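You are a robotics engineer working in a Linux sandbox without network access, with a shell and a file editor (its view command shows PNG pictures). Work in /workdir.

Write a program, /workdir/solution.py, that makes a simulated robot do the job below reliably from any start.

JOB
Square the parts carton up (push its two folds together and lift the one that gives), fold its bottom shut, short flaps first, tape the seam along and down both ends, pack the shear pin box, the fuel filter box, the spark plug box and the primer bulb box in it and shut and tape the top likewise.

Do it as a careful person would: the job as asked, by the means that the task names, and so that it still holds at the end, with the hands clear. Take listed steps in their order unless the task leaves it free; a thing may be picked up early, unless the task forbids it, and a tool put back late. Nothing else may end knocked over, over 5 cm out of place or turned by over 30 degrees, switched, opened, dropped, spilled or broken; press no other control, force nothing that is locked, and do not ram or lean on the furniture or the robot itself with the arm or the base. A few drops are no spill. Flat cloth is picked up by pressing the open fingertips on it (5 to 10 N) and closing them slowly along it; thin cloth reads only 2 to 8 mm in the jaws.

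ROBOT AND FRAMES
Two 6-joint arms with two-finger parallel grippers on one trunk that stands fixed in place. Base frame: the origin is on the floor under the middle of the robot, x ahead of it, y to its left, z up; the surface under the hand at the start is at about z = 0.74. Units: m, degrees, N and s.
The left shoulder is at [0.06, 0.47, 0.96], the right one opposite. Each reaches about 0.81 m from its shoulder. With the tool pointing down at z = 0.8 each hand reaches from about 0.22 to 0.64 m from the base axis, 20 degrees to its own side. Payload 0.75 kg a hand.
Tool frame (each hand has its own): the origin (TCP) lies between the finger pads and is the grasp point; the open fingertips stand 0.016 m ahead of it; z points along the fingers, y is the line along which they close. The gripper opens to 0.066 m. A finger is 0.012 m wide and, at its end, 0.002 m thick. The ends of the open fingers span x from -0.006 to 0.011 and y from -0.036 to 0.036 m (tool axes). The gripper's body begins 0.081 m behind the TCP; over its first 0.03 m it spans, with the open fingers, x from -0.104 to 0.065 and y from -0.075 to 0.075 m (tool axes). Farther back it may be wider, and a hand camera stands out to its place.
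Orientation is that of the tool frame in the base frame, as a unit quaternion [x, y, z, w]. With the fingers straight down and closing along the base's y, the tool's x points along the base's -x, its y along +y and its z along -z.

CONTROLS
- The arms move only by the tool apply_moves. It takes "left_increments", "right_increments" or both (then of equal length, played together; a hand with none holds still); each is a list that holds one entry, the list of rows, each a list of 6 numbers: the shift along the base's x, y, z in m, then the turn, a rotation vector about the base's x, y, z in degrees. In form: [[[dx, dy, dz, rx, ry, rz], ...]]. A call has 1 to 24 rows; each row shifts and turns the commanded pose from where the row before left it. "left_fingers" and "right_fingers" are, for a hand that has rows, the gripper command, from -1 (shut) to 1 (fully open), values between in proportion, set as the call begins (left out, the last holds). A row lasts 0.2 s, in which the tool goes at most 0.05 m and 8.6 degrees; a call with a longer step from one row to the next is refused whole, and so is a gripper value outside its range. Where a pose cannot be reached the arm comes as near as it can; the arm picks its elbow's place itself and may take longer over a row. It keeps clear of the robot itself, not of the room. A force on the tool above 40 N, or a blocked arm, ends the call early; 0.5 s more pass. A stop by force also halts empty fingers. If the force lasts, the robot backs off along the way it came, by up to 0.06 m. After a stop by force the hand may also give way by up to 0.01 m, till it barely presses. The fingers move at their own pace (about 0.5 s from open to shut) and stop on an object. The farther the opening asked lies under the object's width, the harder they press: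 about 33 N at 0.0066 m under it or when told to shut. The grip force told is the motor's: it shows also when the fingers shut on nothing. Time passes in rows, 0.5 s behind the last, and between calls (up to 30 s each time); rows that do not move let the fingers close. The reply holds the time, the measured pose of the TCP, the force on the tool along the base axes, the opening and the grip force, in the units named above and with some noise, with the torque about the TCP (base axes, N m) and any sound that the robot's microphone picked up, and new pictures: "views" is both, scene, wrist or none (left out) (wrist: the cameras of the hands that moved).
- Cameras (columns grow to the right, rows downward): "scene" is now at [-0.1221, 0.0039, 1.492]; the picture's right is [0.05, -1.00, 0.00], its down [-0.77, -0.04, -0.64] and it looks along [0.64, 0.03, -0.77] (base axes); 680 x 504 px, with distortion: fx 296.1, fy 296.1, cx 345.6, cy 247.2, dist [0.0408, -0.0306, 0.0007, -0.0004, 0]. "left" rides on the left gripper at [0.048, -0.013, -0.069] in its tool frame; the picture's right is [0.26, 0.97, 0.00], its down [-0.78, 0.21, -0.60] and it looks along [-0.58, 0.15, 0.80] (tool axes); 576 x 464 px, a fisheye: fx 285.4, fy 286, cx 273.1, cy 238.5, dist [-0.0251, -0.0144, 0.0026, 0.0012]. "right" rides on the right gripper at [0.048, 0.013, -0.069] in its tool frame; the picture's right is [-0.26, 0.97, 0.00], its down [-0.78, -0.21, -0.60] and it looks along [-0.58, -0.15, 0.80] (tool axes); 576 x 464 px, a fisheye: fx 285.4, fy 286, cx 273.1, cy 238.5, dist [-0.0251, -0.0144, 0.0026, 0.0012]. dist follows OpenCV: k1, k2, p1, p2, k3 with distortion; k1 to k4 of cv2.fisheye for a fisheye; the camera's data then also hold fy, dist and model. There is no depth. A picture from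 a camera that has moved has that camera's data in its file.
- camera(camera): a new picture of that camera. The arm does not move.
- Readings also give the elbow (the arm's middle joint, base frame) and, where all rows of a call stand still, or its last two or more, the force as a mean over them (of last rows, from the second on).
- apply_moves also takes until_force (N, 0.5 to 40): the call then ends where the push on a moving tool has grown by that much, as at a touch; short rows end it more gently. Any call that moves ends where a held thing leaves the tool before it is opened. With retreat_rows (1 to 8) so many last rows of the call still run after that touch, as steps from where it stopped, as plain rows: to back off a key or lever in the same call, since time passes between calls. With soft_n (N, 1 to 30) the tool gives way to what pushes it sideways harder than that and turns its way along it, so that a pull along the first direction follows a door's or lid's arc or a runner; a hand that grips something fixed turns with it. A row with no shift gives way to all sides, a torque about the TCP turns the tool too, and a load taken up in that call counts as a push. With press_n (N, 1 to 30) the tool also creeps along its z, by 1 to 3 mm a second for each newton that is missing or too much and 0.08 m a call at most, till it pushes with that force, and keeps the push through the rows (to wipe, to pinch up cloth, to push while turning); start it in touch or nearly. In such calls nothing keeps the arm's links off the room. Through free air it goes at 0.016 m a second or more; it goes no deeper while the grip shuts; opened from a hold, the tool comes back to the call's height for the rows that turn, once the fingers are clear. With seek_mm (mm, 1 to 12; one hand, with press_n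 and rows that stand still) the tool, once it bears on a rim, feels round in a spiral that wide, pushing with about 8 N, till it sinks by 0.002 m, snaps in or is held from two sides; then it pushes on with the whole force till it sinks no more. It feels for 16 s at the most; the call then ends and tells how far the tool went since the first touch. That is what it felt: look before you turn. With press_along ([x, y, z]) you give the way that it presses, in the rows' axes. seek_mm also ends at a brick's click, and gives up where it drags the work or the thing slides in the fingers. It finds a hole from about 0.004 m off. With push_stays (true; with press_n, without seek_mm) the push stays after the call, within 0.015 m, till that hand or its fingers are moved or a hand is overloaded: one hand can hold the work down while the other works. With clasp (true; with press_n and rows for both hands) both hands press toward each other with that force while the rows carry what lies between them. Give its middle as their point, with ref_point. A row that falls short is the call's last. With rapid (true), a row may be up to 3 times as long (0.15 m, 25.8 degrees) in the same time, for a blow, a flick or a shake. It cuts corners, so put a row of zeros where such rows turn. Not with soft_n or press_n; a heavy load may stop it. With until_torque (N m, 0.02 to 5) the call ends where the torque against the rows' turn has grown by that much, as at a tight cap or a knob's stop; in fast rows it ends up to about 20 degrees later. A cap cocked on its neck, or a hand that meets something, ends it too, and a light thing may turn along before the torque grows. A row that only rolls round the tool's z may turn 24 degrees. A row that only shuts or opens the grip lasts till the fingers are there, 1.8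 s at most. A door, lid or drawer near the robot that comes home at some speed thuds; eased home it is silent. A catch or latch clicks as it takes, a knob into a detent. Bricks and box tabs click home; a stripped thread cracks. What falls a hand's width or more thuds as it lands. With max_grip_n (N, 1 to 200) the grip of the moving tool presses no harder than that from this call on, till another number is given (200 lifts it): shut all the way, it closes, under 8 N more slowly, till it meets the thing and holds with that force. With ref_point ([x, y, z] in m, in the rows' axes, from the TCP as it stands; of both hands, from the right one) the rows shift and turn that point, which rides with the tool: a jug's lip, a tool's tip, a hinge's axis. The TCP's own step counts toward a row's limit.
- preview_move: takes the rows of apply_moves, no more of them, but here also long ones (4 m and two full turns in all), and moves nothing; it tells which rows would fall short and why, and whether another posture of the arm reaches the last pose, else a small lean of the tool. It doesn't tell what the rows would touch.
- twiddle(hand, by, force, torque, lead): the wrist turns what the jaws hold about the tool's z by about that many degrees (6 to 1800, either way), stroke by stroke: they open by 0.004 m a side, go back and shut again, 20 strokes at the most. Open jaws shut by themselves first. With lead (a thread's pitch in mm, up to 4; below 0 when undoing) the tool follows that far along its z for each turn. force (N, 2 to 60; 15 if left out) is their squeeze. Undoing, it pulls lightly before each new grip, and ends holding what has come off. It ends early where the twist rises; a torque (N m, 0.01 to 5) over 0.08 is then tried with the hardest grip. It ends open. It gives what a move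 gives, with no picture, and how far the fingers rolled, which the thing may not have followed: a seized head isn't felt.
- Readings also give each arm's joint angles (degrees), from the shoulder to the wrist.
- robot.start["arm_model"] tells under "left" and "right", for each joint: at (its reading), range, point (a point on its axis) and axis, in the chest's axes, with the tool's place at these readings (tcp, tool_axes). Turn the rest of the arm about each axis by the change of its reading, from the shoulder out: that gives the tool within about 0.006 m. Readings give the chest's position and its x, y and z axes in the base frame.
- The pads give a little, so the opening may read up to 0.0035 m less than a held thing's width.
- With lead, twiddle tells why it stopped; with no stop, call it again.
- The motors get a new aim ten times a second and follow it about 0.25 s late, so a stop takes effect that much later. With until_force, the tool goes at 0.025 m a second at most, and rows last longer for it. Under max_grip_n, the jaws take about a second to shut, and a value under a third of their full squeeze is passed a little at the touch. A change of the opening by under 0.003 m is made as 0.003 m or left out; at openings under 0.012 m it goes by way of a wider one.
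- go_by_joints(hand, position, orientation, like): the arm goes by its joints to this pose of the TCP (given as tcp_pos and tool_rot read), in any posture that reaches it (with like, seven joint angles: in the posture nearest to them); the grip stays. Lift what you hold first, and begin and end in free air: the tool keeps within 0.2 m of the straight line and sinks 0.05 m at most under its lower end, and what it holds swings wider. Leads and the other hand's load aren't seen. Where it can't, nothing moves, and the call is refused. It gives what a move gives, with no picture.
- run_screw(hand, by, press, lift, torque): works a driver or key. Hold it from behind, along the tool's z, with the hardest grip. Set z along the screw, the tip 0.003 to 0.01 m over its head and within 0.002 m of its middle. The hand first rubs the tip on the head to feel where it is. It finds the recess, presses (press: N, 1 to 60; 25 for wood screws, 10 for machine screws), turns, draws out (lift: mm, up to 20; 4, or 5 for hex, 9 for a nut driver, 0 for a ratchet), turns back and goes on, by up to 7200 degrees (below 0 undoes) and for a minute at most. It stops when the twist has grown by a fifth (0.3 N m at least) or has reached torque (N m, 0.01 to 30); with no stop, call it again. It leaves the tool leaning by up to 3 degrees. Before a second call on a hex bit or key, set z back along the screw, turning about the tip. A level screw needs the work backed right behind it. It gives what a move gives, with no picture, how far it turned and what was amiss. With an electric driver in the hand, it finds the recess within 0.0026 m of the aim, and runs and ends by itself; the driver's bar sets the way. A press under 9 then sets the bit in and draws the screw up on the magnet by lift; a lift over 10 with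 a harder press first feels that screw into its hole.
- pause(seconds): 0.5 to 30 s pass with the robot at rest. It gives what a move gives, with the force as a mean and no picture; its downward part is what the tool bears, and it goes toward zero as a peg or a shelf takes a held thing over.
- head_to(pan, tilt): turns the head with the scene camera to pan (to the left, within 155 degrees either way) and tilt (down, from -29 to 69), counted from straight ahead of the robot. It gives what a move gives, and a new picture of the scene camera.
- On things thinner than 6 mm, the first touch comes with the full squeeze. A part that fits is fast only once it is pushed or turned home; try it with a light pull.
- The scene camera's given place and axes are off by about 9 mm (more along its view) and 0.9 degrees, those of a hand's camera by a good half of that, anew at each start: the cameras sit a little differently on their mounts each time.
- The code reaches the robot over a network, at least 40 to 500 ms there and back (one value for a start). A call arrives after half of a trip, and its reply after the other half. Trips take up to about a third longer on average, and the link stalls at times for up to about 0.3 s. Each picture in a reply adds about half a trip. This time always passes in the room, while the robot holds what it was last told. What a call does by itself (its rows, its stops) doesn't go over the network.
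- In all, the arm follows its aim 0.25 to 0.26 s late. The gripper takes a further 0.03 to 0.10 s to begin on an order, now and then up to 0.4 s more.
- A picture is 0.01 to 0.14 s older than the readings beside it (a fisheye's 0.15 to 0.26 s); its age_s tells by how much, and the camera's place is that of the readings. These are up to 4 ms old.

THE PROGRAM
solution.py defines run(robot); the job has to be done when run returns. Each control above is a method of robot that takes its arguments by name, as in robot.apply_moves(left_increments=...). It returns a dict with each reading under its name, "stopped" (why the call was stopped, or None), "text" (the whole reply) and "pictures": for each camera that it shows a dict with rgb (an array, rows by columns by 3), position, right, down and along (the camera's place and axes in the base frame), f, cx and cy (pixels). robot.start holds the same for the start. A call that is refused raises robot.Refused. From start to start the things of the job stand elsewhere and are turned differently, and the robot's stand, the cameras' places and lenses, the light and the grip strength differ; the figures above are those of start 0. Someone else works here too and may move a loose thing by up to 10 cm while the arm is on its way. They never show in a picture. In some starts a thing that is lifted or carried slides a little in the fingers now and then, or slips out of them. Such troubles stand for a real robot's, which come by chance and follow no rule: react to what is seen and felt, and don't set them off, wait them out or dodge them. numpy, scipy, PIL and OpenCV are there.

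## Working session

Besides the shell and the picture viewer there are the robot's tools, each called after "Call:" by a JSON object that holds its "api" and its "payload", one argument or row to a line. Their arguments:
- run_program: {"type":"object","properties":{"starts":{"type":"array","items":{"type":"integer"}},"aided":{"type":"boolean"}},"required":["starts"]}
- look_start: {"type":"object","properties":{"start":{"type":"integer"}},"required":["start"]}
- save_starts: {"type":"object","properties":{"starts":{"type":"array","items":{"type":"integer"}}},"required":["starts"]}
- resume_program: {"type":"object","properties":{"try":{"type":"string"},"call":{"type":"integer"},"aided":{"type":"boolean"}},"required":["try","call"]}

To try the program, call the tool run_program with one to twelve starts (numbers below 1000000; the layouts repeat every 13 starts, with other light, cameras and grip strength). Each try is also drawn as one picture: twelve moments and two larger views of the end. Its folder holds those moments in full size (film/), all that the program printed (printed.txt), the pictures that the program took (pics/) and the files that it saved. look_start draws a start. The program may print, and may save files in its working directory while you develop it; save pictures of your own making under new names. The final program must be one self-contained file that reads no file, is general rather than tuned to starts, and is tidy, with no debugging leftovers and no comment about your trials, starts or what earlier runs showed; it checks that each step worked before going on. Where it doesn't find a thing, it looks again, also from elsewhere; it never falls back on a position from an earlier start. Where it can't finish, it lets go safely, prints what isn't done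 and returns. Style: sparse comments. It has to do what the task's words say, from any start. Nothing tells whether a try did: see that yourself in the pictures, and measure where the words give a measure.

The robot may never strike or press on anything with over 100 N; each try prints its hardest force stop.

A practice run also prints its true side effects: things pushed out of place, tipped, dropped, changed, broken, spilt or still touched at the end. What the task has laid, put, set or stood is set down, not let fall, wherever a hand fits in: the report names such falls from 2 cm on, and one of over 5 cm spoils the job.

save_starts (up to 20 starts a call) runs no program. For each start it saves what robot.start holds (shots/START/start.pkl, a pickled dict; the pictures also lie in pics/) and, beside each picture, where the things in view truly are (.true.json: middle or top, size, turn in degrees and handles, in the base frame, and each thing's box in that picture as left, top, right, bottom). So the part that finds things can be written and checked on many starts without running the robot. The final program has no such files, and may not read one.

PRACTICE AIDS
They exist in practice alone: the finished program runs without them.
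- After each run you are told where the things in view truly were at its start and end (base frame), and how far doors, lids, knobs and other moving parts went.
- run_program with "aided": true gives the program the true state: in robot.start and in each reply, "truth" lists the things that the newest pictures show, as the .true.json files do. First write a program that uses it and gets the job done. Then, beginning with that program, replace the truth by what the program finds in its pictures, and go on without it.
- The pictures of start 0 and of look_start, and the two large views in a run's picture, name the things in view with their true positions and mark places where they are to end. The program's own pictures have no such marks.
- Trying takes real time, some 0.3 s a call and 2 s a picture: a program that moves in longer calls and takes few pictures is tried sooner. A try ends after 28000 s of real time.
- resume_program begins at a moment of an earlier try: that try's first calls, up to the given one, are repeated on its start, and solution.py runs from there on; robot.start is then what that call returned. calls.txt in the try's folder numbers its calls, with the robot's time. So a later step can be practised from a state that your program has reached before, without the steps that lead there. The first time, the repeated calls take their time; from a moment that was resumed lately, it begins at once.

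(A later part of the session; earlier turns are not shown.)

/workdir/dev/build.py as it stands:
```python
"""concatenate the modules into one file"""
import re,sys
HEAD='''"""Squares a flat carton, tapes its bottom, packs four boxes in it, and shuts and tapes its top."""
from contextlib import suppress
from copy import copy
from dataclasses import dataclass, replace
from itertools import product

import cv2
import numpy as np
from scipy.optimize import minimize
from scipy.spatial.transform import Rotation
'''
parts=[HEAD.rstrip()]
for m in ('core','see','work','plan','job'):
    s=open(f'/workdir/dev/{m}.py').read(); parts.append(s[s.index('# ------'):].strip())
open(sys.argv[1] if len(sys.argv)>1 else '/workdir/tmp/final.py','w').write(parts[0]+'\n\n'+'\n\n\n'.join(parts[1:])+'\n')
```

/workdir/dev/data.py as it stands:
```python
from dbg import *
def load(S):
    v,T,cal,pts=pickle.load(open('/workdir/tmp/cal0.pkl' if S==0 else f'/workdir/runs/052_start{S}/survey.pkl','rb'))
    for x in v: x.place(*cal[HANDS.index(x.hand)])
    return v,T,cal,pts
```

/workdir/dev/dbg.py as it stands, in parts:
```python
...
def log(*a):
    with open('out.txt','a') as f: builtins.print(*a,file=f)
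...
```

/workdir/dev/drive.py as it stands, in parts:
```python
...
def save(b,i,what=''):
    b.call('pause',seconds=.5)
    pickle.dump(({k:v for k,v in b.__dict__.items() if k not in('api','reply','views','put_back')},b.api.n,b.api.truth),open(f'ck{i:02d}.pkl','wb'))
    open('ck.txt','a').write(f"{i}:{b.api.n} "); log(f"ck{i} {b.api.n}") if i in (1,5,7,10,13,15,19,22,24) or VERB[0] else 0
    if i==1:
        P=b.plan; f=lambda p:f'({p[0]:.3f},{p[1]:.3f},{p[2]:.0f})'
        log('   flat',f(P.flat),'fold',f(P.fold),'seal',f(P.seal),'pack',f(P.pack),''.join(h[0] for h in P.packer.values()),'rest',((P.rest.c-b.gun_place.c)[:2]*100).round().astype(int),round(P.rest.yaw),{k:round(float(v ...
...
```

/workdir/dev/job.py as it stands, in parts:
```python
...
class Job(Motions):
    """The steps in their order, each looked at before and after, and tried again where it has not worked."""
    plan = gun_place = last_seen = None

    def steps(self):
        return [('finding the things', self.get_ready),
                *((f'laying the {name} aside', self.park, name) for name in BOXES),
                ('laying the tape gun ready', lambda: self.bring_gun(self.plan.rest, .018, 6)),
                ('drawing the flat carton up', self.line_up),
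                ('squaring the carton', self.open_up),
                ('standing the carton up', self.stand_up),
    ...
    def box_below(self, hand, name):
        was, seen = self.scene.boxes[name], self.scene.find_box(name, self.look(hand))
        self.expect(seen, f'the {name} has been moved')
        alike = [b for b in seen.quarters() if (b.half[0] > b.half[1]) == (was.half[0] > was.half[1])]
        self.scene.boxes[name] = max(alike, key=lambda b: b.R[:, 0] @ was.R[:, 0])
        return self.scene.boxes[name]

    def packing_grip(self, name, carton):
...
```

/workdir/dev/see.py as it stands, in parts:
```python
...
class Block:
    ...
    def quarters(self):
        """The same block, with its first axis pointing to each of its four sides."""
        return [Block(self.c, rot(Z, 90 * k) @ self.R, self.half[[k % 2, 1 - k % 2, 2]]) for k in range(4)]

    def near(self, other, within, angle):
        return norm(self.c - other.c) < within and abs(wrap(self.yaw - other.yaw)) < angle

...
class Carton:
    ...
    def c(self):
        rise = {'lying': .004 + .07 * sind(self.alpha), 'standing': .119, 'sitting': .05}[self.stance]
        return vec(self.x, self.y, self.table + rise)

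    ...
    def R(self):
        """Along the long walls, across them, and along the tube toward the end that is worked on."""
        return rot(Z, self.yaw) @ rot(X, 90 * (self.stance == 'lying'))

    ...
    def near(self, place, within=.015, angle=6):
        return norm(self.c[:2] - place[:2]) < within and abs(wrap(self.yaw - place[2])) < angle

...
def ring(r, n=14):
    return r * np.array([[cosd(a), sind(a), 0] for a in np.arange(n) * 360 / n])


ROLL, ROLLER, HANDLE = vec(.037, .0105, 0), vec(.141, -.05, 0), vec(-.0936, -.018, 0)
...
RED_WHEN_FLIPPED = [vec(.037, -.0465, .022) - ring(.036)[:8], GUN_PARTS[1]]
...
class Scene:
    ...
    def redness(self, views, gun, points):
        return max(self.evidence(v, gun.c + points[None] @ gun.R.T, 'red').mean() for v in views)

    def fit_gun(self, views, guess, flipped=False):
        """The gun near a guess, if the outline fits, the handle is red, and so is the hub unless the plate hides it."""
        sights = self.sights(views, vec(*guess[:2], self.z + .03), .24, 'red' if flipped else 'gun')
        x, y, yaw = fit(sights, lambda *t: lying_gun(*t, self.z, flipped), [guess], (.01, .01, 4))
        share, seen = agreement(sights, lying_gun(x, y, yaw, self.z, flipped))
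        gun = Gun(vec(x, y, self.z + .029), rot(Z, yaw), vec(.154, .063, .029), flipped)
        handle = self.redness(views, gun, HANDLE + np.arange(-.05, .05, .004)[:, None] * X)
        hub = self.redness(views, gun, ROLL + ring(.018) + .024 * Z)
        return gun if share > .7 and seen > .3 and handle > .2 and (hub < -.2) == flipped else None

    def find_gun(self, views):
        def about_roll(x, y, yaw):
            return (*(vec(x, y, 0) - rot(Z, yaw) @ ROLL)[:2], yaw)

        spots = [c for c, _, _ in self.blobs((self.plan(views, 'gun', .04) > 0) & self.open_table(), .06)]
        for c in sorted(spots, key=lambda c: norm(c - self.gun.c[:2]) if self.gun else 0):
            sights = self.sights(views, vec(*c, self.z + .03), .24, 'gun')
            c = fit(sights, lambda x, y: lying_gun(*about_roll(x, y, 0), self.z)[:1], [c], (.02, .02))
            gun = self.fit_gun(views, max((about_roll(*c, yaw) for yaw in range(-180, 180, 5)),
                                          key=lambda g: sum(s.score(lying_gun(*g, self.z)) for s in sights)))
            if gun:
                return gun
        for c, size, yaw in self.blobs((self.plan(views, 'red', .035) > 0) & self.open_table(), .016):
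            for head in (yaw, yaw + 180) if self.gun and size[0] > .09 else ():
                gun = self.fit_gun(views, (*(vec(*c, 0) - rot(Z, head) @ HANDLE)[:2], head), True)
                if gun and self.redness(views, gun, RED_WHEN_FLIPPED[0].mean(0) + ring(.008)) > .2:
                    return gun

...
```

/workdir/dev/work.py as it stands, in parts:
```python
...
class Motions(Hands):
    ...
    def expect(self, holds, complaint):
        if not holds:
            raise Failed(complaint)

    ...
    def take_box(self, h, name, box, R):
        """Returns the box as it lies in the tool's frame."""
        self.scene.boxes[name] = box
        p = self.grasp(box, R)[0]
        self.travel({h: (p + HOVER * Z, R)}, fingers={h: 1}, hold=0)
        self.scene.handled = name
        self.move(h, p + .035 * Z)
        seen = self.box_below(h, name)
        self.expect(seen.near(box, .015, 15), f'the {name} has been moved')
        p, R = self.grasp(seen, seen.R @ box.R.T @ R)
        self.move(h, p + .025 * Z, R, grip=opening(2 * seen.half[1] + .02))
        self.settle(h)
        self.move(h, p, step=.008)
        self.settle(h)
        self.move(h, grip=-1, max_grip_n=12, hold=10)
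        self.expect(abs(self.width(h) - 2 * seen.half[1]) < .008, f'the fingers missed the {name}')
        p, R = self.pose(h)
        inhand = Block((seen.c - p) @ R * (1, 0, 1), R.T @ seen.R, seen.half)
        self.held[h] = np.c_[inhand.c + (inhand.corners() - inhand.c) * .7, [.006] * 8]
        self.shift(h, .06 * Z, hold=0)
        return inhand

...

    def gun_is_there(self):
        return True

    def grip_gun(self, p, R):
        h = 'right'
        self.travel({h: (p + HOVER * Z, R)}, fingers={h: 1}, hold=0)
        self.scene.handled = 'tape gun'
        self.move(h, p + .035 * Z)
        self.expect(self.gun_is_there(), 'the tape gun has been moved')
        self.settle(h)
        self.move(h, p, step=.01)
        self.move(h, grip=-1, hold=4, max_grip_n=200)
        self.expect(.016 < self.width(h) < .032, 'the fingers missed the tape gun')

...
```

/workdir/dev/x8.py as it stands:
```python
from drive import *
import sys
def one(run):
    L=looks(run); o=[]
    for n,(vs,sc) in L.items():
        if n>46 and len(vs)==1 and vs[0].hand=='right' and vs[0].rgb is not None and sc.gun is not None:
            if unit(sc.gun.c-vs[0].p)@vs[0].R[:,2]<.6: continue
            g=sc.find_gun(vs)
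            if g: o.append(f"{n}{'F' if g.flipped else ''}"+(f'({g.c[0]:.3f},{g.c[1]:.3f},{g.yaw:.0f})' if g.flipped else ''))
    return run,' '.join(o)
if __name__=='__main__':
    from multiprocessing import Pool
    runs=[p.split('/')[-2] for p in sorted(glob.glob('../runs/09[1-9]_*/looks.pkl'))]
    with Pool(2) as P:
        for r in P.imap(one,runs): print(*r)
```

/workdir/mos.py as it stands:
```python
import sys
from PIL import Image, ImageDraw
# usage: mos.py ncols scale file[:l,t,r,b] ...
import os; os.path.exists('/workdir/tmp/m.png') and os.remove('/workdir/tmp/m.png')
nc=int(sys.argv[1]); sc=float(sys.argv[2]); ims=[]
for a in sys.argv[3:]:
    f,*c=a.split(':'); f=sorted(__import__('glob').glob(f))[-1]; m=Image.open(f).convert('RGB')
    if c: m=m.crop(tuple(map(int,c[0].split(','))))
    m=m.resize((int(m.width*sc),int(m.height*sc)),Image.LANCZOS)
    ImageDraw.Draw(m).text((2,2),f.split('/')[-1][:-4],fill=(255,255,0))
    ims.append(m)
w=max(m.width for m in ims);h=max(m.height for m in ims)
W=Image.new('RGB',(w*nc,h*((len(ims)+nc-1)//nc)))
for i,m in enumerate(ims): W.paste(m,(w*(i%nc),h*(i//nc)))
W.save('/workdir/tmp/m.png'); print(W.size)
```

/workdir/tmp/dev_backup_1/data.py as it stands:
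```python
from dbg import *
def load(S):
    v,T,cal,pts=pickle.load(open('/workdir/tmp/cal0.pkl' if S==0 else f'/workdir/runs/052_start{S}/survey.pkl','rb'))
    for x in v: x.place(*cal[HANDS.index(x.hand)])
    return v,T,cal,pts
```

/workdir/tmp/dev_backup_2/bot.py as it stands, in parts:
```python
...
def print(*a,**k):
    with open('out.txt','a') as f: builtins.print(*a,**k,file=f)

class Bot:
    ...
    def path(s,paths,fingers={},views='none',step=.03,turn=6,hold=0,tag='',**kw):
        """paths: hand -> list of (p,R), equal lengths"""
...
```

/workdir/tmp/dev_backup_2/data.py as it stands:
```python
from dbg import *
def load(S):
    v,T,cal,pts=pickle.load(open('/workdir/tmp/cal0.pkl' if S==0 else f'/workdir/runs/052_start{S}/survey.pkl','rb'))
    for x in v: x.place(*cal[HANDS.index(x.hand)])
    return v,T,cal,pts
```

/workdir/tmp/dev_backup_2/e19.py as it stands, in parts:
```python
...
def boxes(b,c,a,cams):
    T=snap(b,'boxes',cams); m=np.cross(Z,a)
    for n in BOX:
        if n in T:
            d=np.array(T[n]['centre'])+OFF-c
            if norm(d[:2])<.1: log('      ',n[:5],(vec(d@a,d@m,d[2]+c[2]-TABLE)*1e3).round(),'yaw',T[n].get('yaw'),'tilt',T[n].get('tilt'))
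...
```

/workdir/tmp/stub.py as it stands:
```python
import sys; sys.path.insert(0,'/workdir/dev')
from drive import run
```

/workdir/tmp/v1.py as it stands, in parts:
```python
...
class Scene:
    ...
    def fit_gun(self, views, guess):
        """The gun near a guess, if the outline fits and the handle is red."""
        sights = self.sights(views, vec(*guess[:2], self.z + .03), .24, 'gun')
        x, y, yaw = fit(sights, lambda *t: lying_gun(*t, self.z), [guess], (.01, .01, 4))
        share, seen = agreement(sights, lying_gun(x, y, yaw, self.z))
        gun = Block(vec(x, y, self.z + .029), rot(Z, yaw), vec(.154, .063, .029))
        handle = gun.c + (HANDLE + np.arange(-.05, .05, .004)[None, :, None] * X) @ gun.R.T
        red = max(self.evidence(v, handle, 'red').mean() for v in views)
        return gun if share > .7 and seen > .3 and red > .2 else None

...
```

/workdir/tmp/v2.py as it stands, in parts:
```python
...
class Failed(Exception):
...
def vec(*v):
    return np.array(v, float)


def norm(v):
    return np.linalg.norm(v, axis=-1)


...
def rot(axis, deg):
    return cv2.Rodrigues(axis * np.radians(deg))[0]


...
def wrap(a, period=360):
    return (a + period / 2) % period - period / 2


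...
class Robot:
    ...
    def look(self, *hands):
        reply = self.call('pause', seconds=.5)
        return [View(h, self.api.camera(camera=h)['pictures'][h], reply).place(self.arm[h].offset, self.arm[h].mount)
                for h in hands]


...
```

```bash
cd /workdir/dev; cat > /tmp/e.py <<'EOF'
def sub(f,a,b):
    s=open(f).read(); assert s.count(a)==1,(f,a,s.count(a)); open(f,'w').write(s.replace(a,b))
sub('see.py','''"""The gun near a guess, if the outline fits, the handle is red, and so is the hub unless the plate hides it."""''','''"""The gun near a guess, if the outline fits and the handle is red."""''')
sub('see.py','''        hub = self.redness(views, gun, ROLL + ring(.018) + .024 * Z)
        return gun if share > .7 and seen > .3 and handle > .2 and (hub < -.2) == flipped else None
''','''        return gun if share > .7 and seen > .3 and handle > .2 else None
''')
sub('see.py','''    def find_gun(self, views):
        def about_roll(x, y, yaw):
            return (*(vec(x, y, 0) - rot(Z, yaw) @ ROLL)[:2], yaw)

''','''    def find_gun(self, views):
        """The gun shows its whole red hub, or, if it is flipped, what the side plate leaves of it."""
        def about_roll(x, y, yaw):
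            return (*(vec(x, y, 0) - rot(Z, yaw) @ ROLL)[:2], yaw)

        hub, rest_of_hub = ROLL + ring(.018) + .024 * Z, RED_WHEN_FLIPPED[0].mean(0) + ring(.008)
''')
sub('see.py','''for s in sights)))
            if gun:
''','''for s in sights)))
            if gun and self.redness(views, gun, hub) > -.2:
''')
sub('see.py','''if gun and self.redness(views, gun, RED_WHEN_FLIPPED[0].mean(0) + ring(.008)) > .2:''','''if gun and self.redness(views, gun, hub) < -.2 and self.redness(views, gun, rest_of_hub) > .2:''')

sub('job.py','''    def gun_is_there(self):
        gun = self.scene.gun
        seen = self.scene.fit_gun(self.look('right'), (*gun.c[:2], gun.yaw), gun.flipped)
        return seen and seen.near(gun, .008, 4)
''','''    def unmoved(self, what, was, seen, *within):
        """A thing as a close look shows it. If that fails twice where it is found from afar, the far look counts."""
        doubted, self.doubted = self.doubted, None
        if seen and seen.near(was, *within):
            return seen
        if doubted and norm(doubted.c - was.c) < .005:
            return was
        self.doubted = was
        raise Failed(f'the {what} has been moved')

    def gun_below(self):
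        gun = self.scene.gun
        seen = self.scene.fit_gun(self.look('right'), (*gun.c[:2], gun.yaw), gun.flipped)
        return self.unmoved('tape gun', gun, seen, .008, 4)
''')
sub('job.py','''        self.expect(seen, f'the {name} has been moved')
        alike = [b for b in seen.quarters() if (b.half[0] > b.half[1]) == (was.half[0] > was.half[1])]
        self.scene.boxes[name] = max(alike, key=lambda b: b.R[:, 0] @ was.R[:, 0])
        return self.scene.boxes[name]
''','''        if seen:
            alike = [b for b in seen.quarters() if (b.half[0] > b.half[1]) == (was.half[0] > was.half[1])]
            seen = self.scene.boxes[name] = max(alike, key=lambda b: b.R[:, 0] @ was.R[:, 0])
        self.scene.boxes[name] = self.unmoved(name, was, seen, .015, 15)
        return self.scene.boxes[name]
''')
sub('job.py','plan = gun_place = last_seen = None','plan = gun_place = last_seen = doubted = None')
sub('work.py','''        self.expect(seen.near(box, .015, 15), f'the {name} has been moved')
''','')
sub('work.py','''    def gun_is_there(self):
        return True
''','''    def gun_below(self):
        return self.scene.gun
''')
sub('work.py','''        self.expect(self.gun_is_there(), 'the tape gun has been moved')
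''','''        self.gun_below()
''')
EOF
python3 /tmp/e.py; grep -n "gun_is_there" *.py; PYTHONPATH=.:$PYTHONPATH python3 x8.py 2>&1 | grep F
cd ..
cat > ends.py <<'EOF'
"""the pictures that the program took of the carton after each tape pass, straightened"""
import sys,glob,os
from PIL import Image,ImageDraw
rows=[]
for d in sorted(sum((glob.glob(f'/workdir/runs/{a}*') for a in sys.argv[1:]),[])):
    P=sorted((int(os.path.basename(f).split('_')[0]),f) for f in glob.glob(d+'/pics/*.png'))
    row=[]
    for i in range(1,len(P)-3):
        if P[i][0]-P[i-1][0]>=34 and P[i+1][0]-P[i][0]==1 and P[i][0]>300:
            for n,f in P[i+2:i+4]:
                m=Image.open(f).convert('RGB').crop((130,70,430,330)).rotate(180); ImageDraw.Draw(m).text((2,2),f"{d.split('start')[-1]} {n}",fill=(255,255,0)); row.append(m)
    rows.append(row)
W=Image.new('RGB',(300*max(map(len,rows)),260*len(rows)))
for j,r in enumerate(rows):
    for i,m in enumerate(r): W.paste(m,(300*i,260*j))
W.save('/workdir/tmp/m.png'); print(W.size)
EOF
python3 ends.py 101_start1008 101_start1009 101_start101
```

```text
dry2.py:29:    def gun_is_there(s): return True
099_start1003 48 52 63 67 81F(0.534,-0.654,-50) 85F(0.535,-0.649,-53) 99 103 116F(0.538,-0.665,-49) 120F(0.418,-0.551,121) 133 137 153F(0.539,-0.676,-48)
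(1800, 1040)
```

View /workdir/tmp/m.png

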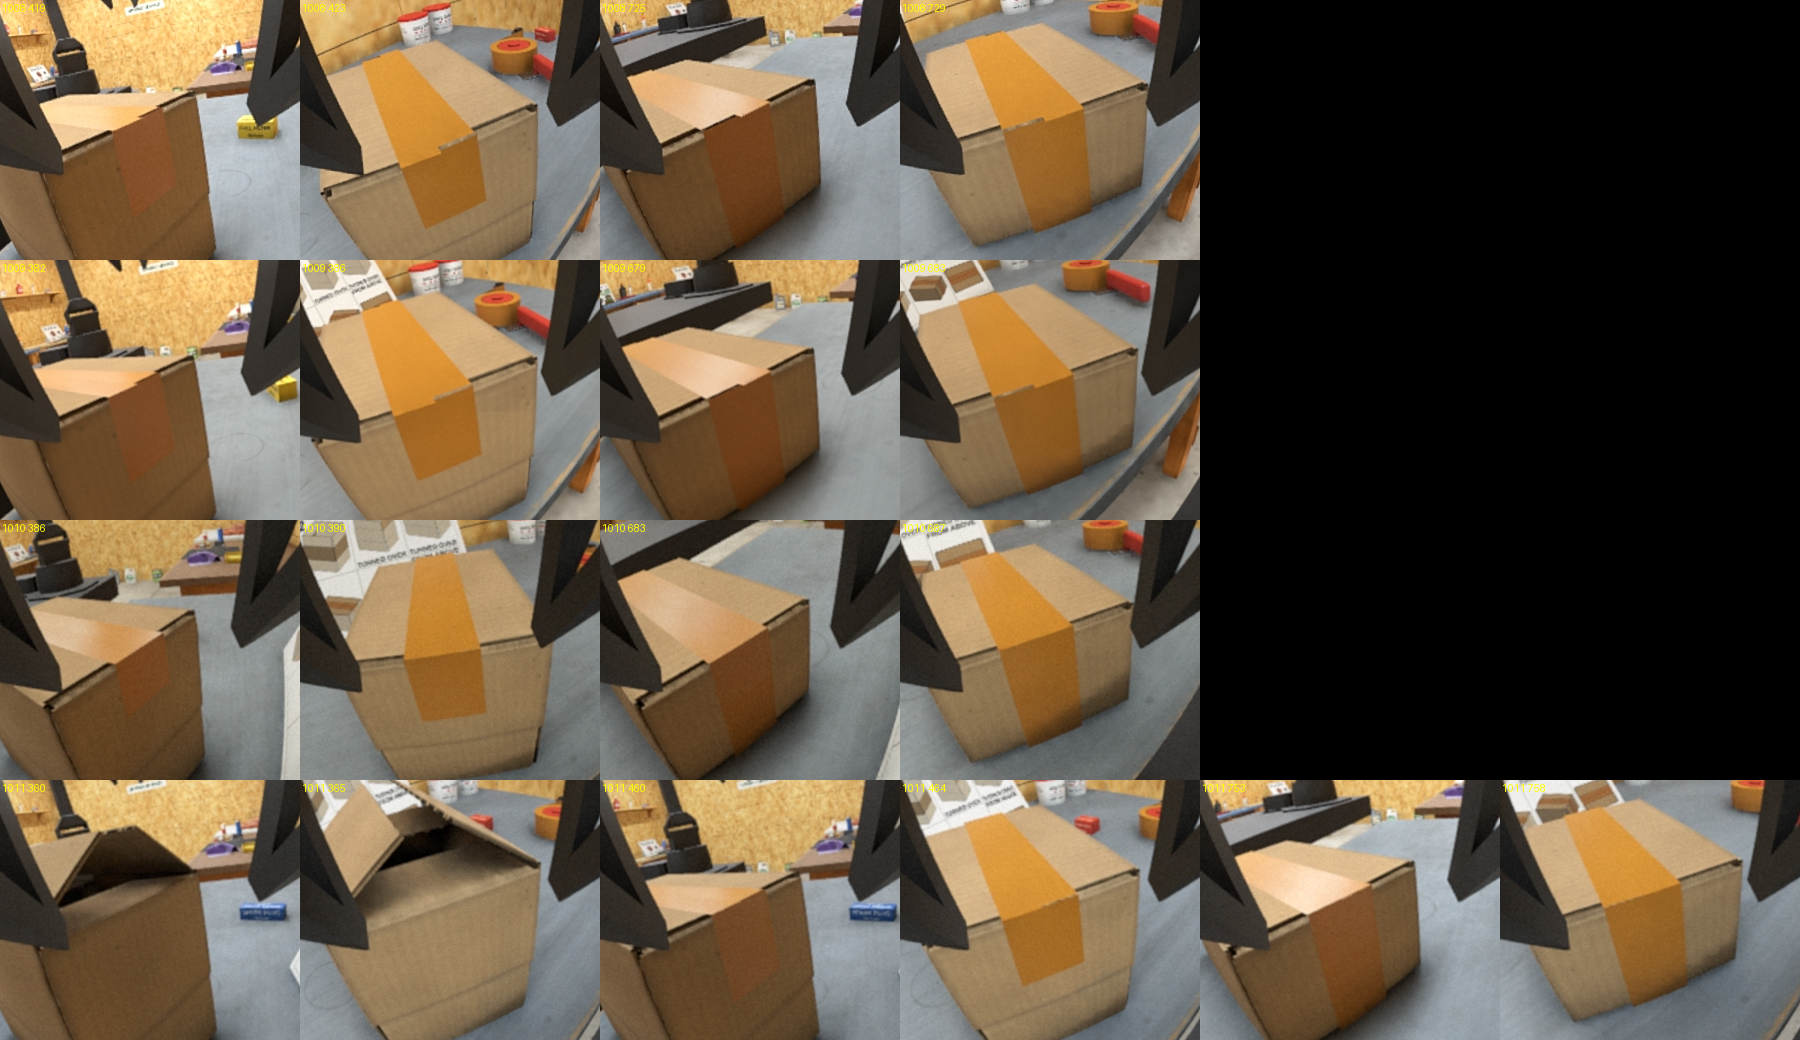

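```bash
cd /workdir; sed -i 's/def gun_is_there(s): return True/def gun_below(s): return s.scene.gun/' dev/dry2.py; for r in 101_start1011 098_start1003; do ls runs/$r/pics/*.png | xargs -n1 basename | sed 's/.png//;s/_left/l/;s/_right/r/' | tr '\n' ' ' | cut -c1-620; echo; done; cat runs/098_start1003/printed.txt | head; grep -n "fit\|not yet" runs/097_start17/out.txt | head -20
```

```text
000l 000r 000_scene 007l 008r 012l 013r 017l 018r 022l 023r 028l 029r 033l 034r 039l 040r 044l 045r 049l 050r 054l 055r 059r 064r 078r 087r 091l 094l 099l 113l 123l 127r 131r 140r 152r 155r 159r 171r 174l 175r 187l 188r 191l 192r 213l 214r 229l 230r 244l 245r 261l 262r 275l 276r 293r 298r 302r 356l 357r 360r 365r 381r 385r 389r 456l 457r 460r 464r 478l 479r 488l 489r 493r 497r 510r 520r 523l 524r 527l 532l 546l 553l 556l 557r 560l 565l 577l 585l 588l 589r 592r 597r 610r 618r 621l 622r 640l 641r 659l 660r 676r 680r 684r 749l 750r 753r 758r 762r 766r 778r 

000l 000r 000_scene 007l 008r 012l 013r 017l 018r 022l 023r 028l 029r 033l 034r 039l 040r 044l 045r 049l 050r 054l 055r 059r 064r 077r 089l 090r 095l 1006r 1015r 1019r 1027r 1031r 1039r 1043r 1051r 1055r 1064r 1068r 1076r 1080r 1088r 108l 1104l 1105r 1108r 1112r 1129r 1133r 1136r 1139r 1142r 1146r 1154r 1157r 1160r 1163r 1167r 116l 1176r 1180r 1188r 1192r 119l 1200r 1204r 120r 1212r 1216r 1224r 1233r 1237r 1246r 1250r 1258r 1262r 126l 1270r 1274r 1282r 1286r 1294r 1298r 1307r 1316r 1320r 1328r 1332r 1340r 1344r 1352r 1356r 1364r 1368r 1376r 137l 1381r 1389r 1398r 1402r 1410r 1414r 1422r 1426r 1434r 1438r 1446r 14

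not yet: it does not come out right
not yet: it does not come out right
not yet: it does not come out right
not yet: the tape does not take
not yet: the tape gun has been moved
not yet: the tape gun has been moved
not yet: the tape gun has been moved
not yet: the tape gun has been moved
not yet: the tape gun has been moved
not yet: the tape gun has been moved
5:   [207] fit lyi (458,-15,-90.4) a45 s0 l0 r0 d(7,-4,-0.2) q0.97 | a40 s0/-0 l1/0
9:   [258] fit sta (392,-2,-88.7) a90 s77 l2 r1 d(-1,-0,0.7) q0.97 | a88 s94/94 l0/-3
10:   [273] fit sta (390,-47,-23.7) a90 s77 l3 r-0 d(10,3,-1.7) q0.97 | a87 s94/94 l0/-2
11:   [290] fit sta (384,-41,-20.6) a90 s77 l90 r90 d(-6,6,3.1) q0.96 | a93 s94/94 l90/90
12:   [346] fit sta (390,-42,-24.7) a90 s77 l90 r90 d(6,-0,-4.1) q0.95 | a91 s94/94 l53/53
14:   > [353] not yet: the tape does not take
17:   > [388] not yet: stopped in row 8 (right hand): the held thing left the tool; the commanded pose is now the measured one
29:   [672] fit sit (382,-55,-22.8) a90 s95 l-49 r-48 d(0,-4,-0.6) q0.96 | a90 s96/96 l-50/-49
30:   [688] fit sit (374,-62,-21.7) a90 s95 l90 r90 d(-8,-7,1.0) q0.97 | a90 s97/96 l91/91
```

```bash
cd /workdir; awk -F'[][]' '$2>=283 && $2<=345' runs/097_start17/trace.txt | cut -c1-175; echo; awk -F'[][]' '$2>=404 && $2<=440' runs/097_start17/trace.txt | grep "roll\|tape\|meet\|along" | cut -c1-175
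```

```text
[283] fold_long:425<shut_and_tape:258 |l q51,22,102,81,22,-97 e4,1,4 F5,-5,3 w66.0 
[284] settle:357<fold_long:426 |l q52,22,102,79,22,-94 e1,1,2 F0,1,0 w66.0 
[285] settle:357<fold_long:426 |l q52,22,102,79,22,-94 e0,0,1 F2,0,1 w66.0 
[286] fold_long:427<shut_and_tape:258 |l q52,23,102,83,22,-99 e-3,0,0 F0,0,13 w65.9 
[287] fold_long:428<shut_and_tape:258 |r q32,-21,130,39,38,-59 e2,-3,0 F6,5,0 w66.0 
[288] watch:145<look_at:99 |r q44,-7,96,3,77,-18 e5,-8,1 F-1,-1,-3 w66.0 
[291] take_gun:248<persist:34 |l q53,21,106,89,19,-103 e-3,0,0 F3,-1,11 w65.9 
[292] watch:145<look_at:99 |r q-12,-17,123,4,59,-23 e0,-8,0 F3,0,0 w66.0 
[295] grip_gun:449<take_gun:476 |r q13,12,129,-79,28,-65 e6,1,5 F1,-1,3 w66.0 
[296] grip_gun:451<take_gun:476 |r q13,21,130,-96,27,-46 e6,4,4 F-1,0,0 w66.0 
[299] settle:357<grip_gun:453 |r q13,21,130,-95,27,-47 e5,1,3 F2,0,0 w66.0 
[300] settle:357<grip_gun:453 |r q13,21,130,-94,27,-49 e0,0,0 F1,1,-2 w66.0 
[301] grip_gun:454<take_gun:476 |r q13,27,130,-106,28,-35 e-1,-1,0 F-1,0,0 w66.0 
[302] grip_gun:455<take_gun:476 |r q13,27,130,-106,28,-36 e0,-1,0 F0,0,0 w21.8 
[303] take_gun:478<take_gun:251 |r q-15,3,119,45,47,-130 e-2,-2,-14 F6,0,-8 w21.7 
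[304] take_gun:478<take_gun:251 |r q-21,4,122,65,54,-130 e-1,-2,-1 F1,1,0 w21.8 
[305] take_gun:480<take_gun:251 |r q-21,-4,112,55,63,-111 e-2,-2,-2 F2,0,-4 w21.7 
[306] tape:540<shut_and_tape:262 |l q54,21,106,89,18,-103 e-4,1,0 F-2,2,17 w65.9 
[307] tape:541<shut_and_tape:262 |r q33,17,67,28,51,-50 e-2,-2,3 F-11,-8,-10 w21.7 137,0,23/136,0,20 
[308] tape:542<shut_and_tape:262 |r q34,17,80,34,40,-58 e0,0,3 F6,3,-2 w21.7 132,3,-43/131,0,-46 
[309] settle:357<tape:543 |r q34,17,80,33,40,-57 e-1,-2,1 F-2,-2,-6 w21.7 
[310] settle:357<tape:543 |r q34,17,80,33,41,-57 e-1,-1,0 F-2,-2,-6 w21.7 
[311] settle:357<tape:543 |r q34,17,80,34,40,-58 e0,1,1 F1,1,-4 w21.7 
[312] meet_wall:526<tape:545 |r q35,16,82,32,39,-56 e1,0,-3 F8,4,-2 w21.7 117,0,-49/116,0,-46 
[313] meet_wall:526<tape:545 |r q36,16,83,33,38,-57 e2,0,-3 F7,3,-4 w21.8 116,1,-49/112,0,-46 
[314] meet_wall:526<tape:545 |r q36,16,83,32,38,-56 e3,-1,-3 F10,4,-2 w21.8 113,0,-49/109,0,-46 
[315] meet_wall:526<tape:545 |r q36,15,84,32,37,-56 e3,-2,-3 F7,2,-5 w21.8 111,-1,-49/105,0,-46 
[316] meet_wall:526<tape:545 |r q37,15,85,31,37,-56 e4,-2,-5 F3,-2,-7 w22.1 107,-1,-51/101,0,-46 
[317] meet_wall:526<tape:545 |r q37,14,85,31,37,-55 e4,-2,-4 F3,0,-6 w22.2 104,-1,-50/96,0,-46 
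[318] meet_wall:526<tape:545 |r q38,14,86,31,36,-55 e5,-3,-4 F8,2,-5 w22.3 103,-1,-50/92,0,-46 
[319] meet_wall:526<tape:545 |r q38,13,86,30,36,-55 e7,-5,-4 F10,2,-3 w22.6 100,-3,-51/88,0,-46 
[320] tape:546<shut_and_tape:262 |r q38,13,84,28,38,-52 e4,-2,-2 F7,1,-4 w22.9 97,-1,-32/88,0,-30 
[321] tape:548<shut_and_tape:262 |r q38,12,79,25,43,-48 e3,-2,-2 F4,0,-3 w23.0 96,-1,-2/88,0,0 
[322] tape:550<shut_and_tape:262 |r q38,13,76,27,45,-47 e-4,2,6 F2,0,-2 w22.3 95,4,10/100,0,4 
[323] tape:553<shut_and_tape:262 |r q39,12,75,24,47,-44 e1,0,-1 F2,3,-3 w21.8 87,2,21/86,0,22 
[324] along_lid:517<tape:555 |r q39,11,77,25,45,-45 e-3,-1,4 F5,4,10 w21.8 85,1,17/86,0,12 
[325] along_lid:517<tape:555 |r q39,11,77,24,46,-45 e-5,-2,0 F-1,-2,2 w21.8 81,-3,16/86,0,17 
[326] tape:557<shut_and_tape:262 |r q41,10,79,22,45,-42 e-4,0,0 F3,1,6 w21.8 63,0,17/68,0,16 
[327] along_lid:517<tape:562 |r q38,12,75,31,51,-41 e-3,0,0 F-3,-3,0 w21.8 29,-1,17/35,0,16 
[328] along_lid:517<tape:562 |r q38,12,75,31,51,-41 e-1,-1,-1 F2,2,5 w21.8 31,-1,16/35,0,17 
[330] withdraw:66<persist:37 |l q54,21,106,88,19,-102 e-4,-2,1 F-1,0,4 w65.9 |r q38,12,75,31,51,-40 e1,0,1 F5,4,-1 w21.8 
[331] rise:55<lay_down:244 |r q38,12,72,29,54,-38 e0,-2,0 F-1,-1,-7 w21.8 
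[332] anchor:268<rise:58 |r q38,12,71,29,54,-38 e0,-2,1 F-7,-5,-11 w21.8 
[333] lay_gun:485<lay_down:245 |r q-20,-4,111,55,62,-109 e-1,0,-1 F0,2,-2 w21.8 
[334] lay_gun:486<lay_down:245 |r q-20,3,120,64,54,-125 e-1,-1,1 F1,-1,-3 w21.8 
[335] lay_gun:488<lay_down:245 |r q5,12,126,-33,18,-95 e0,0,72 F2,0,3 w21.8 
[336] lay_gun:488<lay_down:245 |r q13,27,129,-105,28,-36 e-1,-2,1 F3,-1,1 w21.8 
[337] lay_gun:490<lay_down:245 |r q13,27,130,-105,28,-36 e-2,-2,1 F1,-1,2 w21.8 
[338] let_go:191<release_gun:460 |r q13,27,130,-104,28,-37 e-3,-1,-1 F-1,1,0 w66.0 
[339] release_gun:462<lay_gun:491 |r q13,15,130,-79,27,-65 e-3,0,-2 F-2,-1,-5 w66.0 
[340] let_go:191<withdraw:77 |l q54,21,105,89,19,-102 e-2,-3,8 F1,-2,5 w66.0 
[341] rise:55<withdraw:78 |l q54,11,96,43,27,-53 e-2,0,-5 F-2,1,-2 w65.9 
[342] anchor:268<rise:58 |l q54,11,96,43,27,-53 e-1,0,-5 F-2,2,-4 w65.9 
[343] watch:145<look_at:99 |l q51,7,79,5,80,-19 e-1,1,-1 F0,-1,0 w65.9 |r q45,-7,95,5,78,-20 e-2,-2,-2 F-2,-3,-5 w66.0 

[406] tape:540<shut_and_tape:262 |l q51,21,106,87,21,-103 e0,2,0 F2,-2,14 w65.9 
[407] tape:541<shut_and_tape:262 |r q34,18,67,25,50,-45 e0,1,2 F-11,-7,-9 w21.7 135,2,22/136,0,20 
[408] tape:542<shut_and_tape:262 |r q35,17,80,31,39,-54 e2,2,3 F1,2,-4 w21.7 131,5,-43/130,0,-46 
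[409] settle:357<tape:543 |r q35,17,80,30,38,-53 e1,0,-1 F0,0,-6 w21.7 
[410] settle:357<tape:543 |r q35,17,80,30,38,-53 e1,0,0 F1,1,-5 w21.7 
[411] meet_wall:526<tape:545 |r q36,16,82,30,38,-53 e0,1,-1 F11,6,-2 w21.8 117,0,-47/117,0,-46 
[412] meet_wall:526<tape:545 |r q36,15,83,29,37,-51 e2,-1,-2 F3,-1,-7 w21.8 115,-2,-48/112,0,-46 
[413] meet_wall:526<tape:545 |r q37,15,83,28,37,-51 e3,-2,-2 F4,-1,-6 w21.8 113,-2,-48/108,0,-46 
[414] meet_wall:526<tape:545 |r q37,15,84,28,36,-52 e3,-1,-3 F13,4,-1 w21.9 111,0,-49/105,0,-46 
[415] meet_wall:526<tape:545 |r q38,14,85,28,36,-51 e3,-3,-2 F7,3,-5 w22.0 109,-3,-48/101,0,-46 rip
[416] meet_wall:526<tape:545 |r q38,14,85,27,35,-50 e4,-2,-3 F9,3,-3 w22.3 105,-2,-49/96,0,-46 
[417] meet_wall:526<tape:545 |r q39,14,86,27,35,-50 e4,-3,-2 F6,0,-4 w22.6 102,-2,-48/92,0,-46 
[418] meet_wall:526<tape:545 |r q39,13,86,26,34,-49 e6,-4,-2 F9,1,-4 w22.7 101,-3,-48/88,0,-47 
[419] tape:546<shut_and_tape:262 |r q39,13,84,24,37,-47 e2,-2,-2 F2,-3,-9 w23.1 97,-3,-32/88,0,-31 rip
[420] tape:548<shut_and_tape:262 |r q40,12,79,23,42,-43 e-3,2,5 F1,-2,-4 w23.1 86,3,5/88,0,-1 rip
[421] tape:550<shut_and_tape:262 |r q39,13,76,24,45,-42 e-8,5,5 F-4,-3,-7 w21.7 86,4,9/100,0,4 
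[422] tape:553<shut_and_tape:262 |r q40,12,74,20,46,-40 e1,1,-1 F2,2,-4 w21.7 88,1,21/88,0,22 
[423] along_lid:517<tape:555 |r q40,12,76,22,45,-41 e-4,1,-4 F3,4,2 w21.8 82,-2,9/88,0,12 rip
[424] along_lid:517<tape:555 |r q40,12,77,22,44,-41 e-5,0,0 F-2,-2,2 w21.7 82,-2,9/88,0,9 
[425] tape:557<shut_and_tape:262 |r q42,10,79,20,43,-39 e-4,0,0 F2,0,5 w21.8 64,-2,9/70,0,9 rip
[426] along_lid:517<tape:562 |r q39,12,77,29,49,-39 e-6,1,-1 F-1,0,0 w21.7 27,-3,9/35,0,9 rip
[427] along_lid:517<tape:562 |r q39,12,77,29,49,-39 e-5,0,-1 F-5,-2,-2 w21.8 28,-3,8/35,0,9 
[428] tape:564<shut_and_tape:262 |l q37,32,87,63,63,-108 e0,0,1 F4,-3,18 w65.9 
[429] along_lid:517<tape:567 |r q46,8,83,24,44,-31 e-4,0,0 F1,1,4 w21.8 -27,-3,9/-20,0,8 rip, rip
[430] along_lid:517<tape:567 |r q54,4,87,16,41,-21 e-5,-1,0 F2,3,4 w21.8 -82,-4,9/-75,0,9 rip, rip
[431] tape:568<shut_and_tape:262 |r q85,7,95,-60,45,30 e58,-26,46 F0,2,10 w22.0 -68,0,5/-78,0,6 rip, rip
[432] tape:568<shut_and_tape:262 |r q97,19,95,-80,61,40 e0,-4,-5 F0,-1,0 w22.4 -77,-6,0/-78,0,6 rip
[433] tape:570<shut_and_tape:262 |r q102,24,89,-79,66,42 e-1,-2,4 F0,0,-4 w21.8 -121,-2,-9/-122,0,-14 rip
[434] meet_wall:526<tape:574 |r q101,24,90,-80,65,42 e2,-2,1 F-3,5,-3 w21.8 -112,-3,-13/-115,0,-15 
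[435] meet_wall:526<tape:574 |r q101,24,91,-80,65,43 e0,-2,1 F-3,4,-4 w21.9 -110,-4,-13/-111,0,-15 
[436] meet_wall:526<tape:574 |r q100,23,91,-80,65,43 e-1,-2,1 F-6,9,-3 w22.0 -108,-3,-13/-108,0,-15 
[437] meet_wall:526<tape:574 |r q100,23,92,-80,64,43 e-2,-1,2 F-5,7,-3 w22.4 -105,-3,-12/-103,0,-13 
[438] meet_wall:526<tape:574 |r q100,22,92,-80,64,42 e-2,-1,0 F-5,4,-5 w23.0 -101,-2,-7/-100,0,-7 
[439] meet_wall:526<tape:574 |r q99,21,92,-79,64,41 e-3,-2,-2 F-4,5,-6 w23.2 -99,-4,-1/-96,0,3 rip
[440] meet_wall:526<tape:574 |r q99,20,92,-79,63,41 e-4,-1,-1 F-6,7,-5 w23.6 -97,-3,3/-92,0,6 
```

```bash
cd /workdir; python3 mos.py 3 1 runs/101_start1011/pics/293_right.png runs/101_start1011/pics/381_right.png runs/101_start1011/pics/676_right.png $(ls runs/101_start1011/film/*.png | sed -n 6,8p)
```

```text
(1920, 928)
```

View /workdir/tmp/m.png

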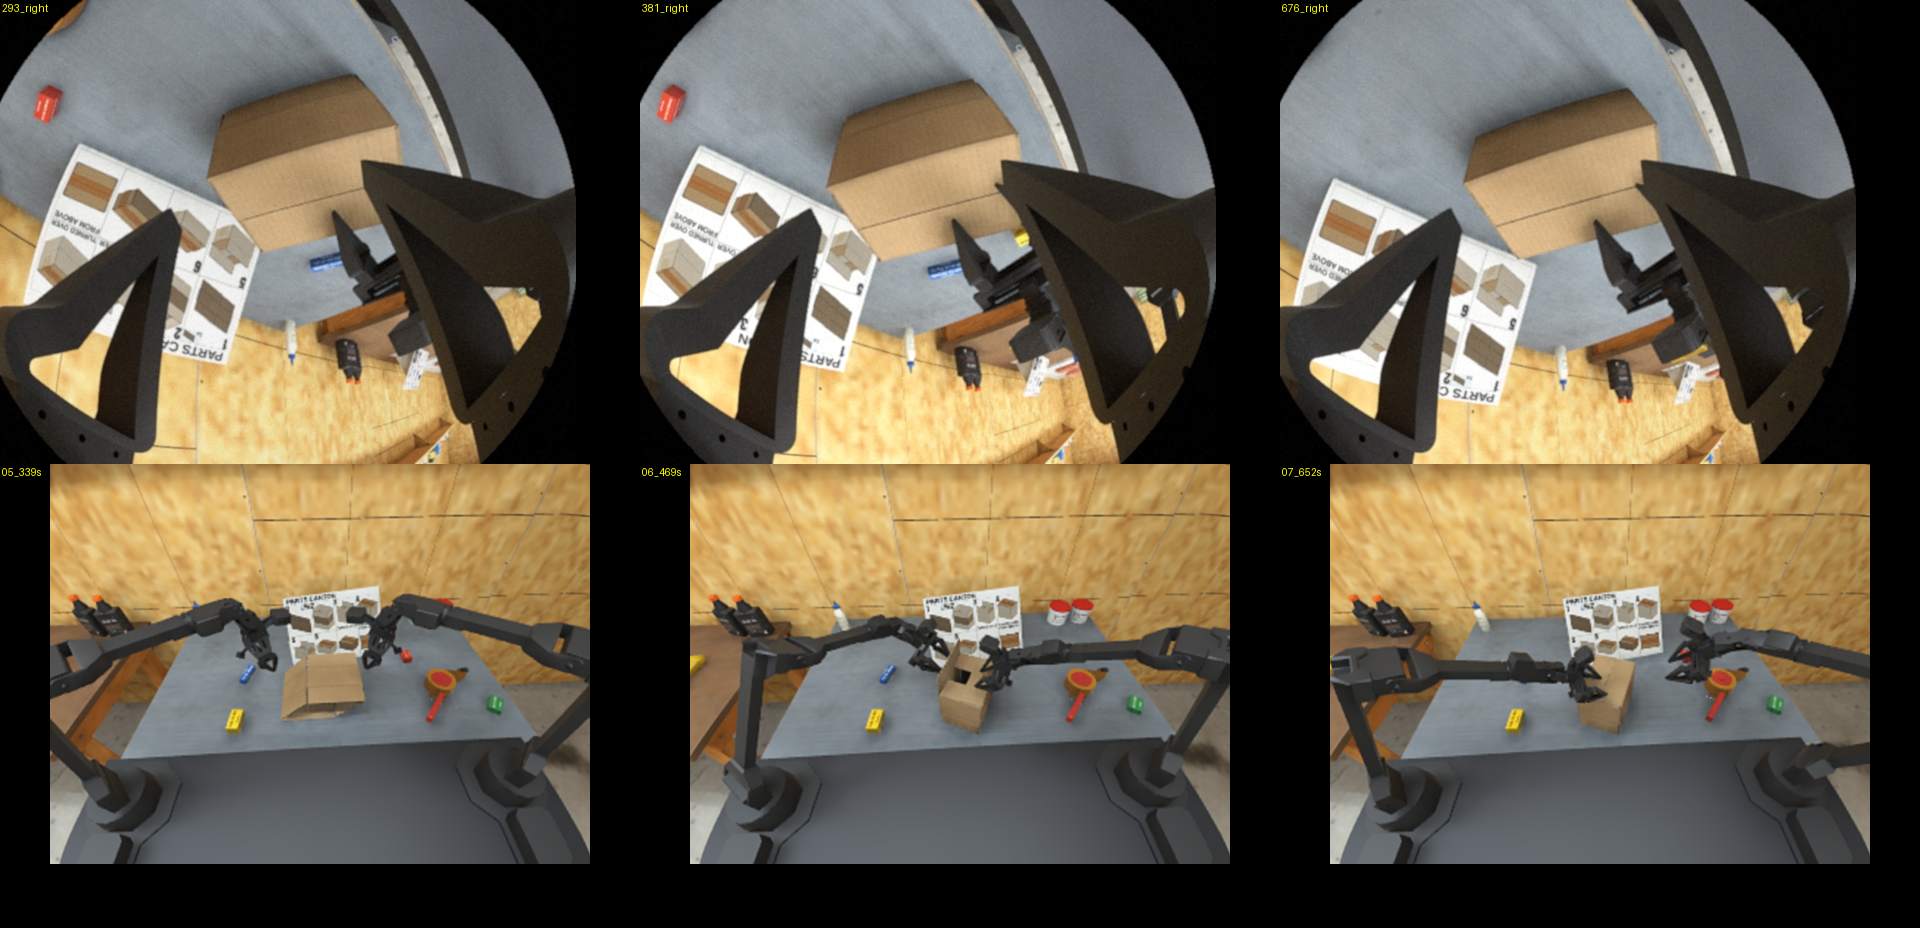

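```bash
cd /workdir; cp tmp/stub.py solution.py; ./cfg.sh new 0; cat dev/cfg.json; cat cfg.sh
```

```text
{"snap":0}
#!/bin/bash
# cfg.sh cal [stop] | cfg.sh RUN STEP [stop] | cfg.sh new [snap]
if [ "$1" = cal ]; then echo "{\"cal\":1,\"stop\":${2:-99}}"; elif [ "$1" = new ]; then echo "{\"snap\":${2:-1}}"; else echo "{\"run\":\"$1\",\"step\":$2,\"stop\":${3:-99}}"; fi > /workdir/dev/cfg.json
```

```bash
cd /workdir; cat > dev/x10.py <<'EOF'
from drive import *
def go(b,S):
    u=Job.unmoved; n=[0]
    def unmoved(self,what,was,seen,*w):
        n[0]+=1; log('   close',what,seen and ((seen.c-was.c)*1e3).round(),seen and round(wrap(seen.yaw-was.yaw)))
        return u(self,what,was,None if n[0]<=2 or what=='tape gun' and self.api.n<400 and not getattr(self,'did',0) else seen,*w)
    Job.unmoved=unmoved
EOF
echo '{"pre":"import x10; x10.go(b,S)","stop":6,"snap":0}' > dev/cfg.json
```

```text
(no output)
```

Call:
{"api": "run_program", "payload": {
  "starts": [32],
  "aided": true
}}

```text
start 32: the program ran to its end; ended at 455 s after 262 calls; force stops 0; side effects: none; picture: runs/102_start32/film.png
truly, at the start (base frame, m): parts carton middle [0.427, 0.18, 0.742], turned -54.0 degrees; shear pin box middle [0.59, -0.153, 0.752], turned 38.0 degrees; parts carton inside top [0.393, 0.155, 0.813], turned -54.0 degrees; fuel filter box middle [0.319, 0.352, 0.758], turned 62.0 degrees; spark plug box middle [0.252, 0.276, 0.753], turned -26.0 degrees; primer bulb box middle [0.637, -0.066, 0.756], turned 137.0 degrees; parts carton left wall middle [0.409, 0.204, 0.748], turned to 2.0 degrees (shut 90.0, open 0.0); parts carton left top flap middle [0.474, 0.251, 0.748], turned to 0.0 degrees (shut 90.0, open 0.0); parts carton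 left bottom flap middle [0.344, 0.158, 0.748], turned to 0.0 degrees (shut 90.0, open 0.0); parts carton front top flap middle [0.495, 0.229, 0.742], turned to 0.0 degrees (shut 90.0, open 0.0); leaflet middle [0.611, 0.35, 0.873], turned -58.0 degrees; parts carton front bottom flap middle [0.359, 0.131, 0.742], turned to 0.0 degrees (shut 90.0, open 0.0); parts carton back bottom flap middle [0.44, 0.017, 0.751], turned to 0.0 degrees (shut 90.0, open 0.0); parts carton back wall middle [0.508, 0.066, 0.751], turned to 178.0 degrees (shut 90.0, open 0.0); parts carton back top flap middle [0.577, 0.115, 0.751], turned to 0.0 degrees (shut 90.0, open 0.0)
truly, at the end (base frame, m): shear pin box middle [0.301, 0.536, 0.752], turned 15.0 degrees; parts carton inside top [0.394, 0.153, 0.813], turned -54.0 degrees; fuel filter box middle [0.319, 0.352, 0.758], turned 62.0 degrees; spark plug box middle [0.286, 0.646, 0.753], turned 38.0 degrees; primer bulb box middle [0.22, 0.708, 0.756], turned -125.0 degrees; red tape gun middle [0.678, -0.216, 0.769], turned -8.0 degrees; parts carton right bottom flap middle [0.464, -0.007, 0.744], turned to 0.0 degrees (shut 90.0, open 0.0); parts carton back bottom flap middle [0.443, 0.015, 0.75], turned to 0.4 degrees (shut 90.0, open 0.0); parts carton right wall middle [0.528, 0.04, 0.744], turned to 2.0 degrees (shut 90.0, open 0.0); parts carton back wall middle [0.51, 0.065, 0.751], turned to 178.0 degrees (shut 90.0, open 0.0)
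truly, parts that move: parts carton left wall turns from 90 (shut) to 0 (open) degrees: 2 at the start, 2 to 2 on the way, 2 at the end; parts carton left top flap turns from 90 (shut) to 0 (open) degrees: 0 at the start, 0 to 0 on the way, 0 at the end; parts carton left bottom flap turns from 90 (shut) to 0 (open) degrees: 0 at the start, 0 to 0 on the way, 0 at the end; parts carton front top flap turns from 90 (shut) to 0 (open) degrees: 0 at the start, 0 to 0 on the way, -0 at the end; parts carton front bottom flap turns from 90 (shut) to 0 (open) degrees: 0 at the start, 0 to 0.1 on the way, 0.1 at the end; parts carton back bottom flap turns from 90 (shut) to 0 (open) degrees: 0 at the start, 0 to 0.4 on the way, 0.4 at the end; parts carton back wall turns from 90 (shut) to 0 (open) degrees: 178 at the start, 178 to 178 on the way, 178 at the end; parts carton back top flap turns from 90 (shut) to 0 (open) degrees: 0 at the start, 0 to 0 on the way, -0 at the end
```

```bash
cd /workdir; cat runs/102_start32/out.txt | cut -c1-200
```

```text
ck1 46
   flat (0.450,-0.010,-90) fold (0.405,0.020,-90) seal (0.410,0.010,-22) pack (0.400,0.060,0) llll rest [-12  -4] -8 {'leaflet': 0.6, 'edge': 1.1, 'overhang': 1.2, 'table': 1.9, 'limits': 0.4, 'load':
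   close shear pin box [-1. -1.  0.] 0
   > [64] not yet: the shear pin box has been moved
   close shear pin box [-1. -1.  0.] 0
   > [92] not yet: it does not come out right
   close shear pin box [-1.  1.  0.] 0
   close spark plug box [0. 0. 0.] 1
   close primer bulb box [1. 2. 0.] 0
   > [180] not yet: it does not come out right
   close primer bulb box [2. 0. 0.] 4
ck5 202
   close tape gun [-1.  1.  0.] 0
   > [217] not yet: the tape gun has been moved
   close tape gun [0. 1. 0.] 0
   > [232] not yet: it does not come out right
   close tape gun [-2. -0.  0.] 0
   > [244] not yet: the tape gun has been moved
   close tape gun [-3.  0.  0.] 0
```

```bash
cd /workdir; ./cfg.sh new 0; python3 dev/build.py /workdir/solution.py; cp solution.py tmp/v3.py; python3 -c "import solution"
```

```text
(no output)
```

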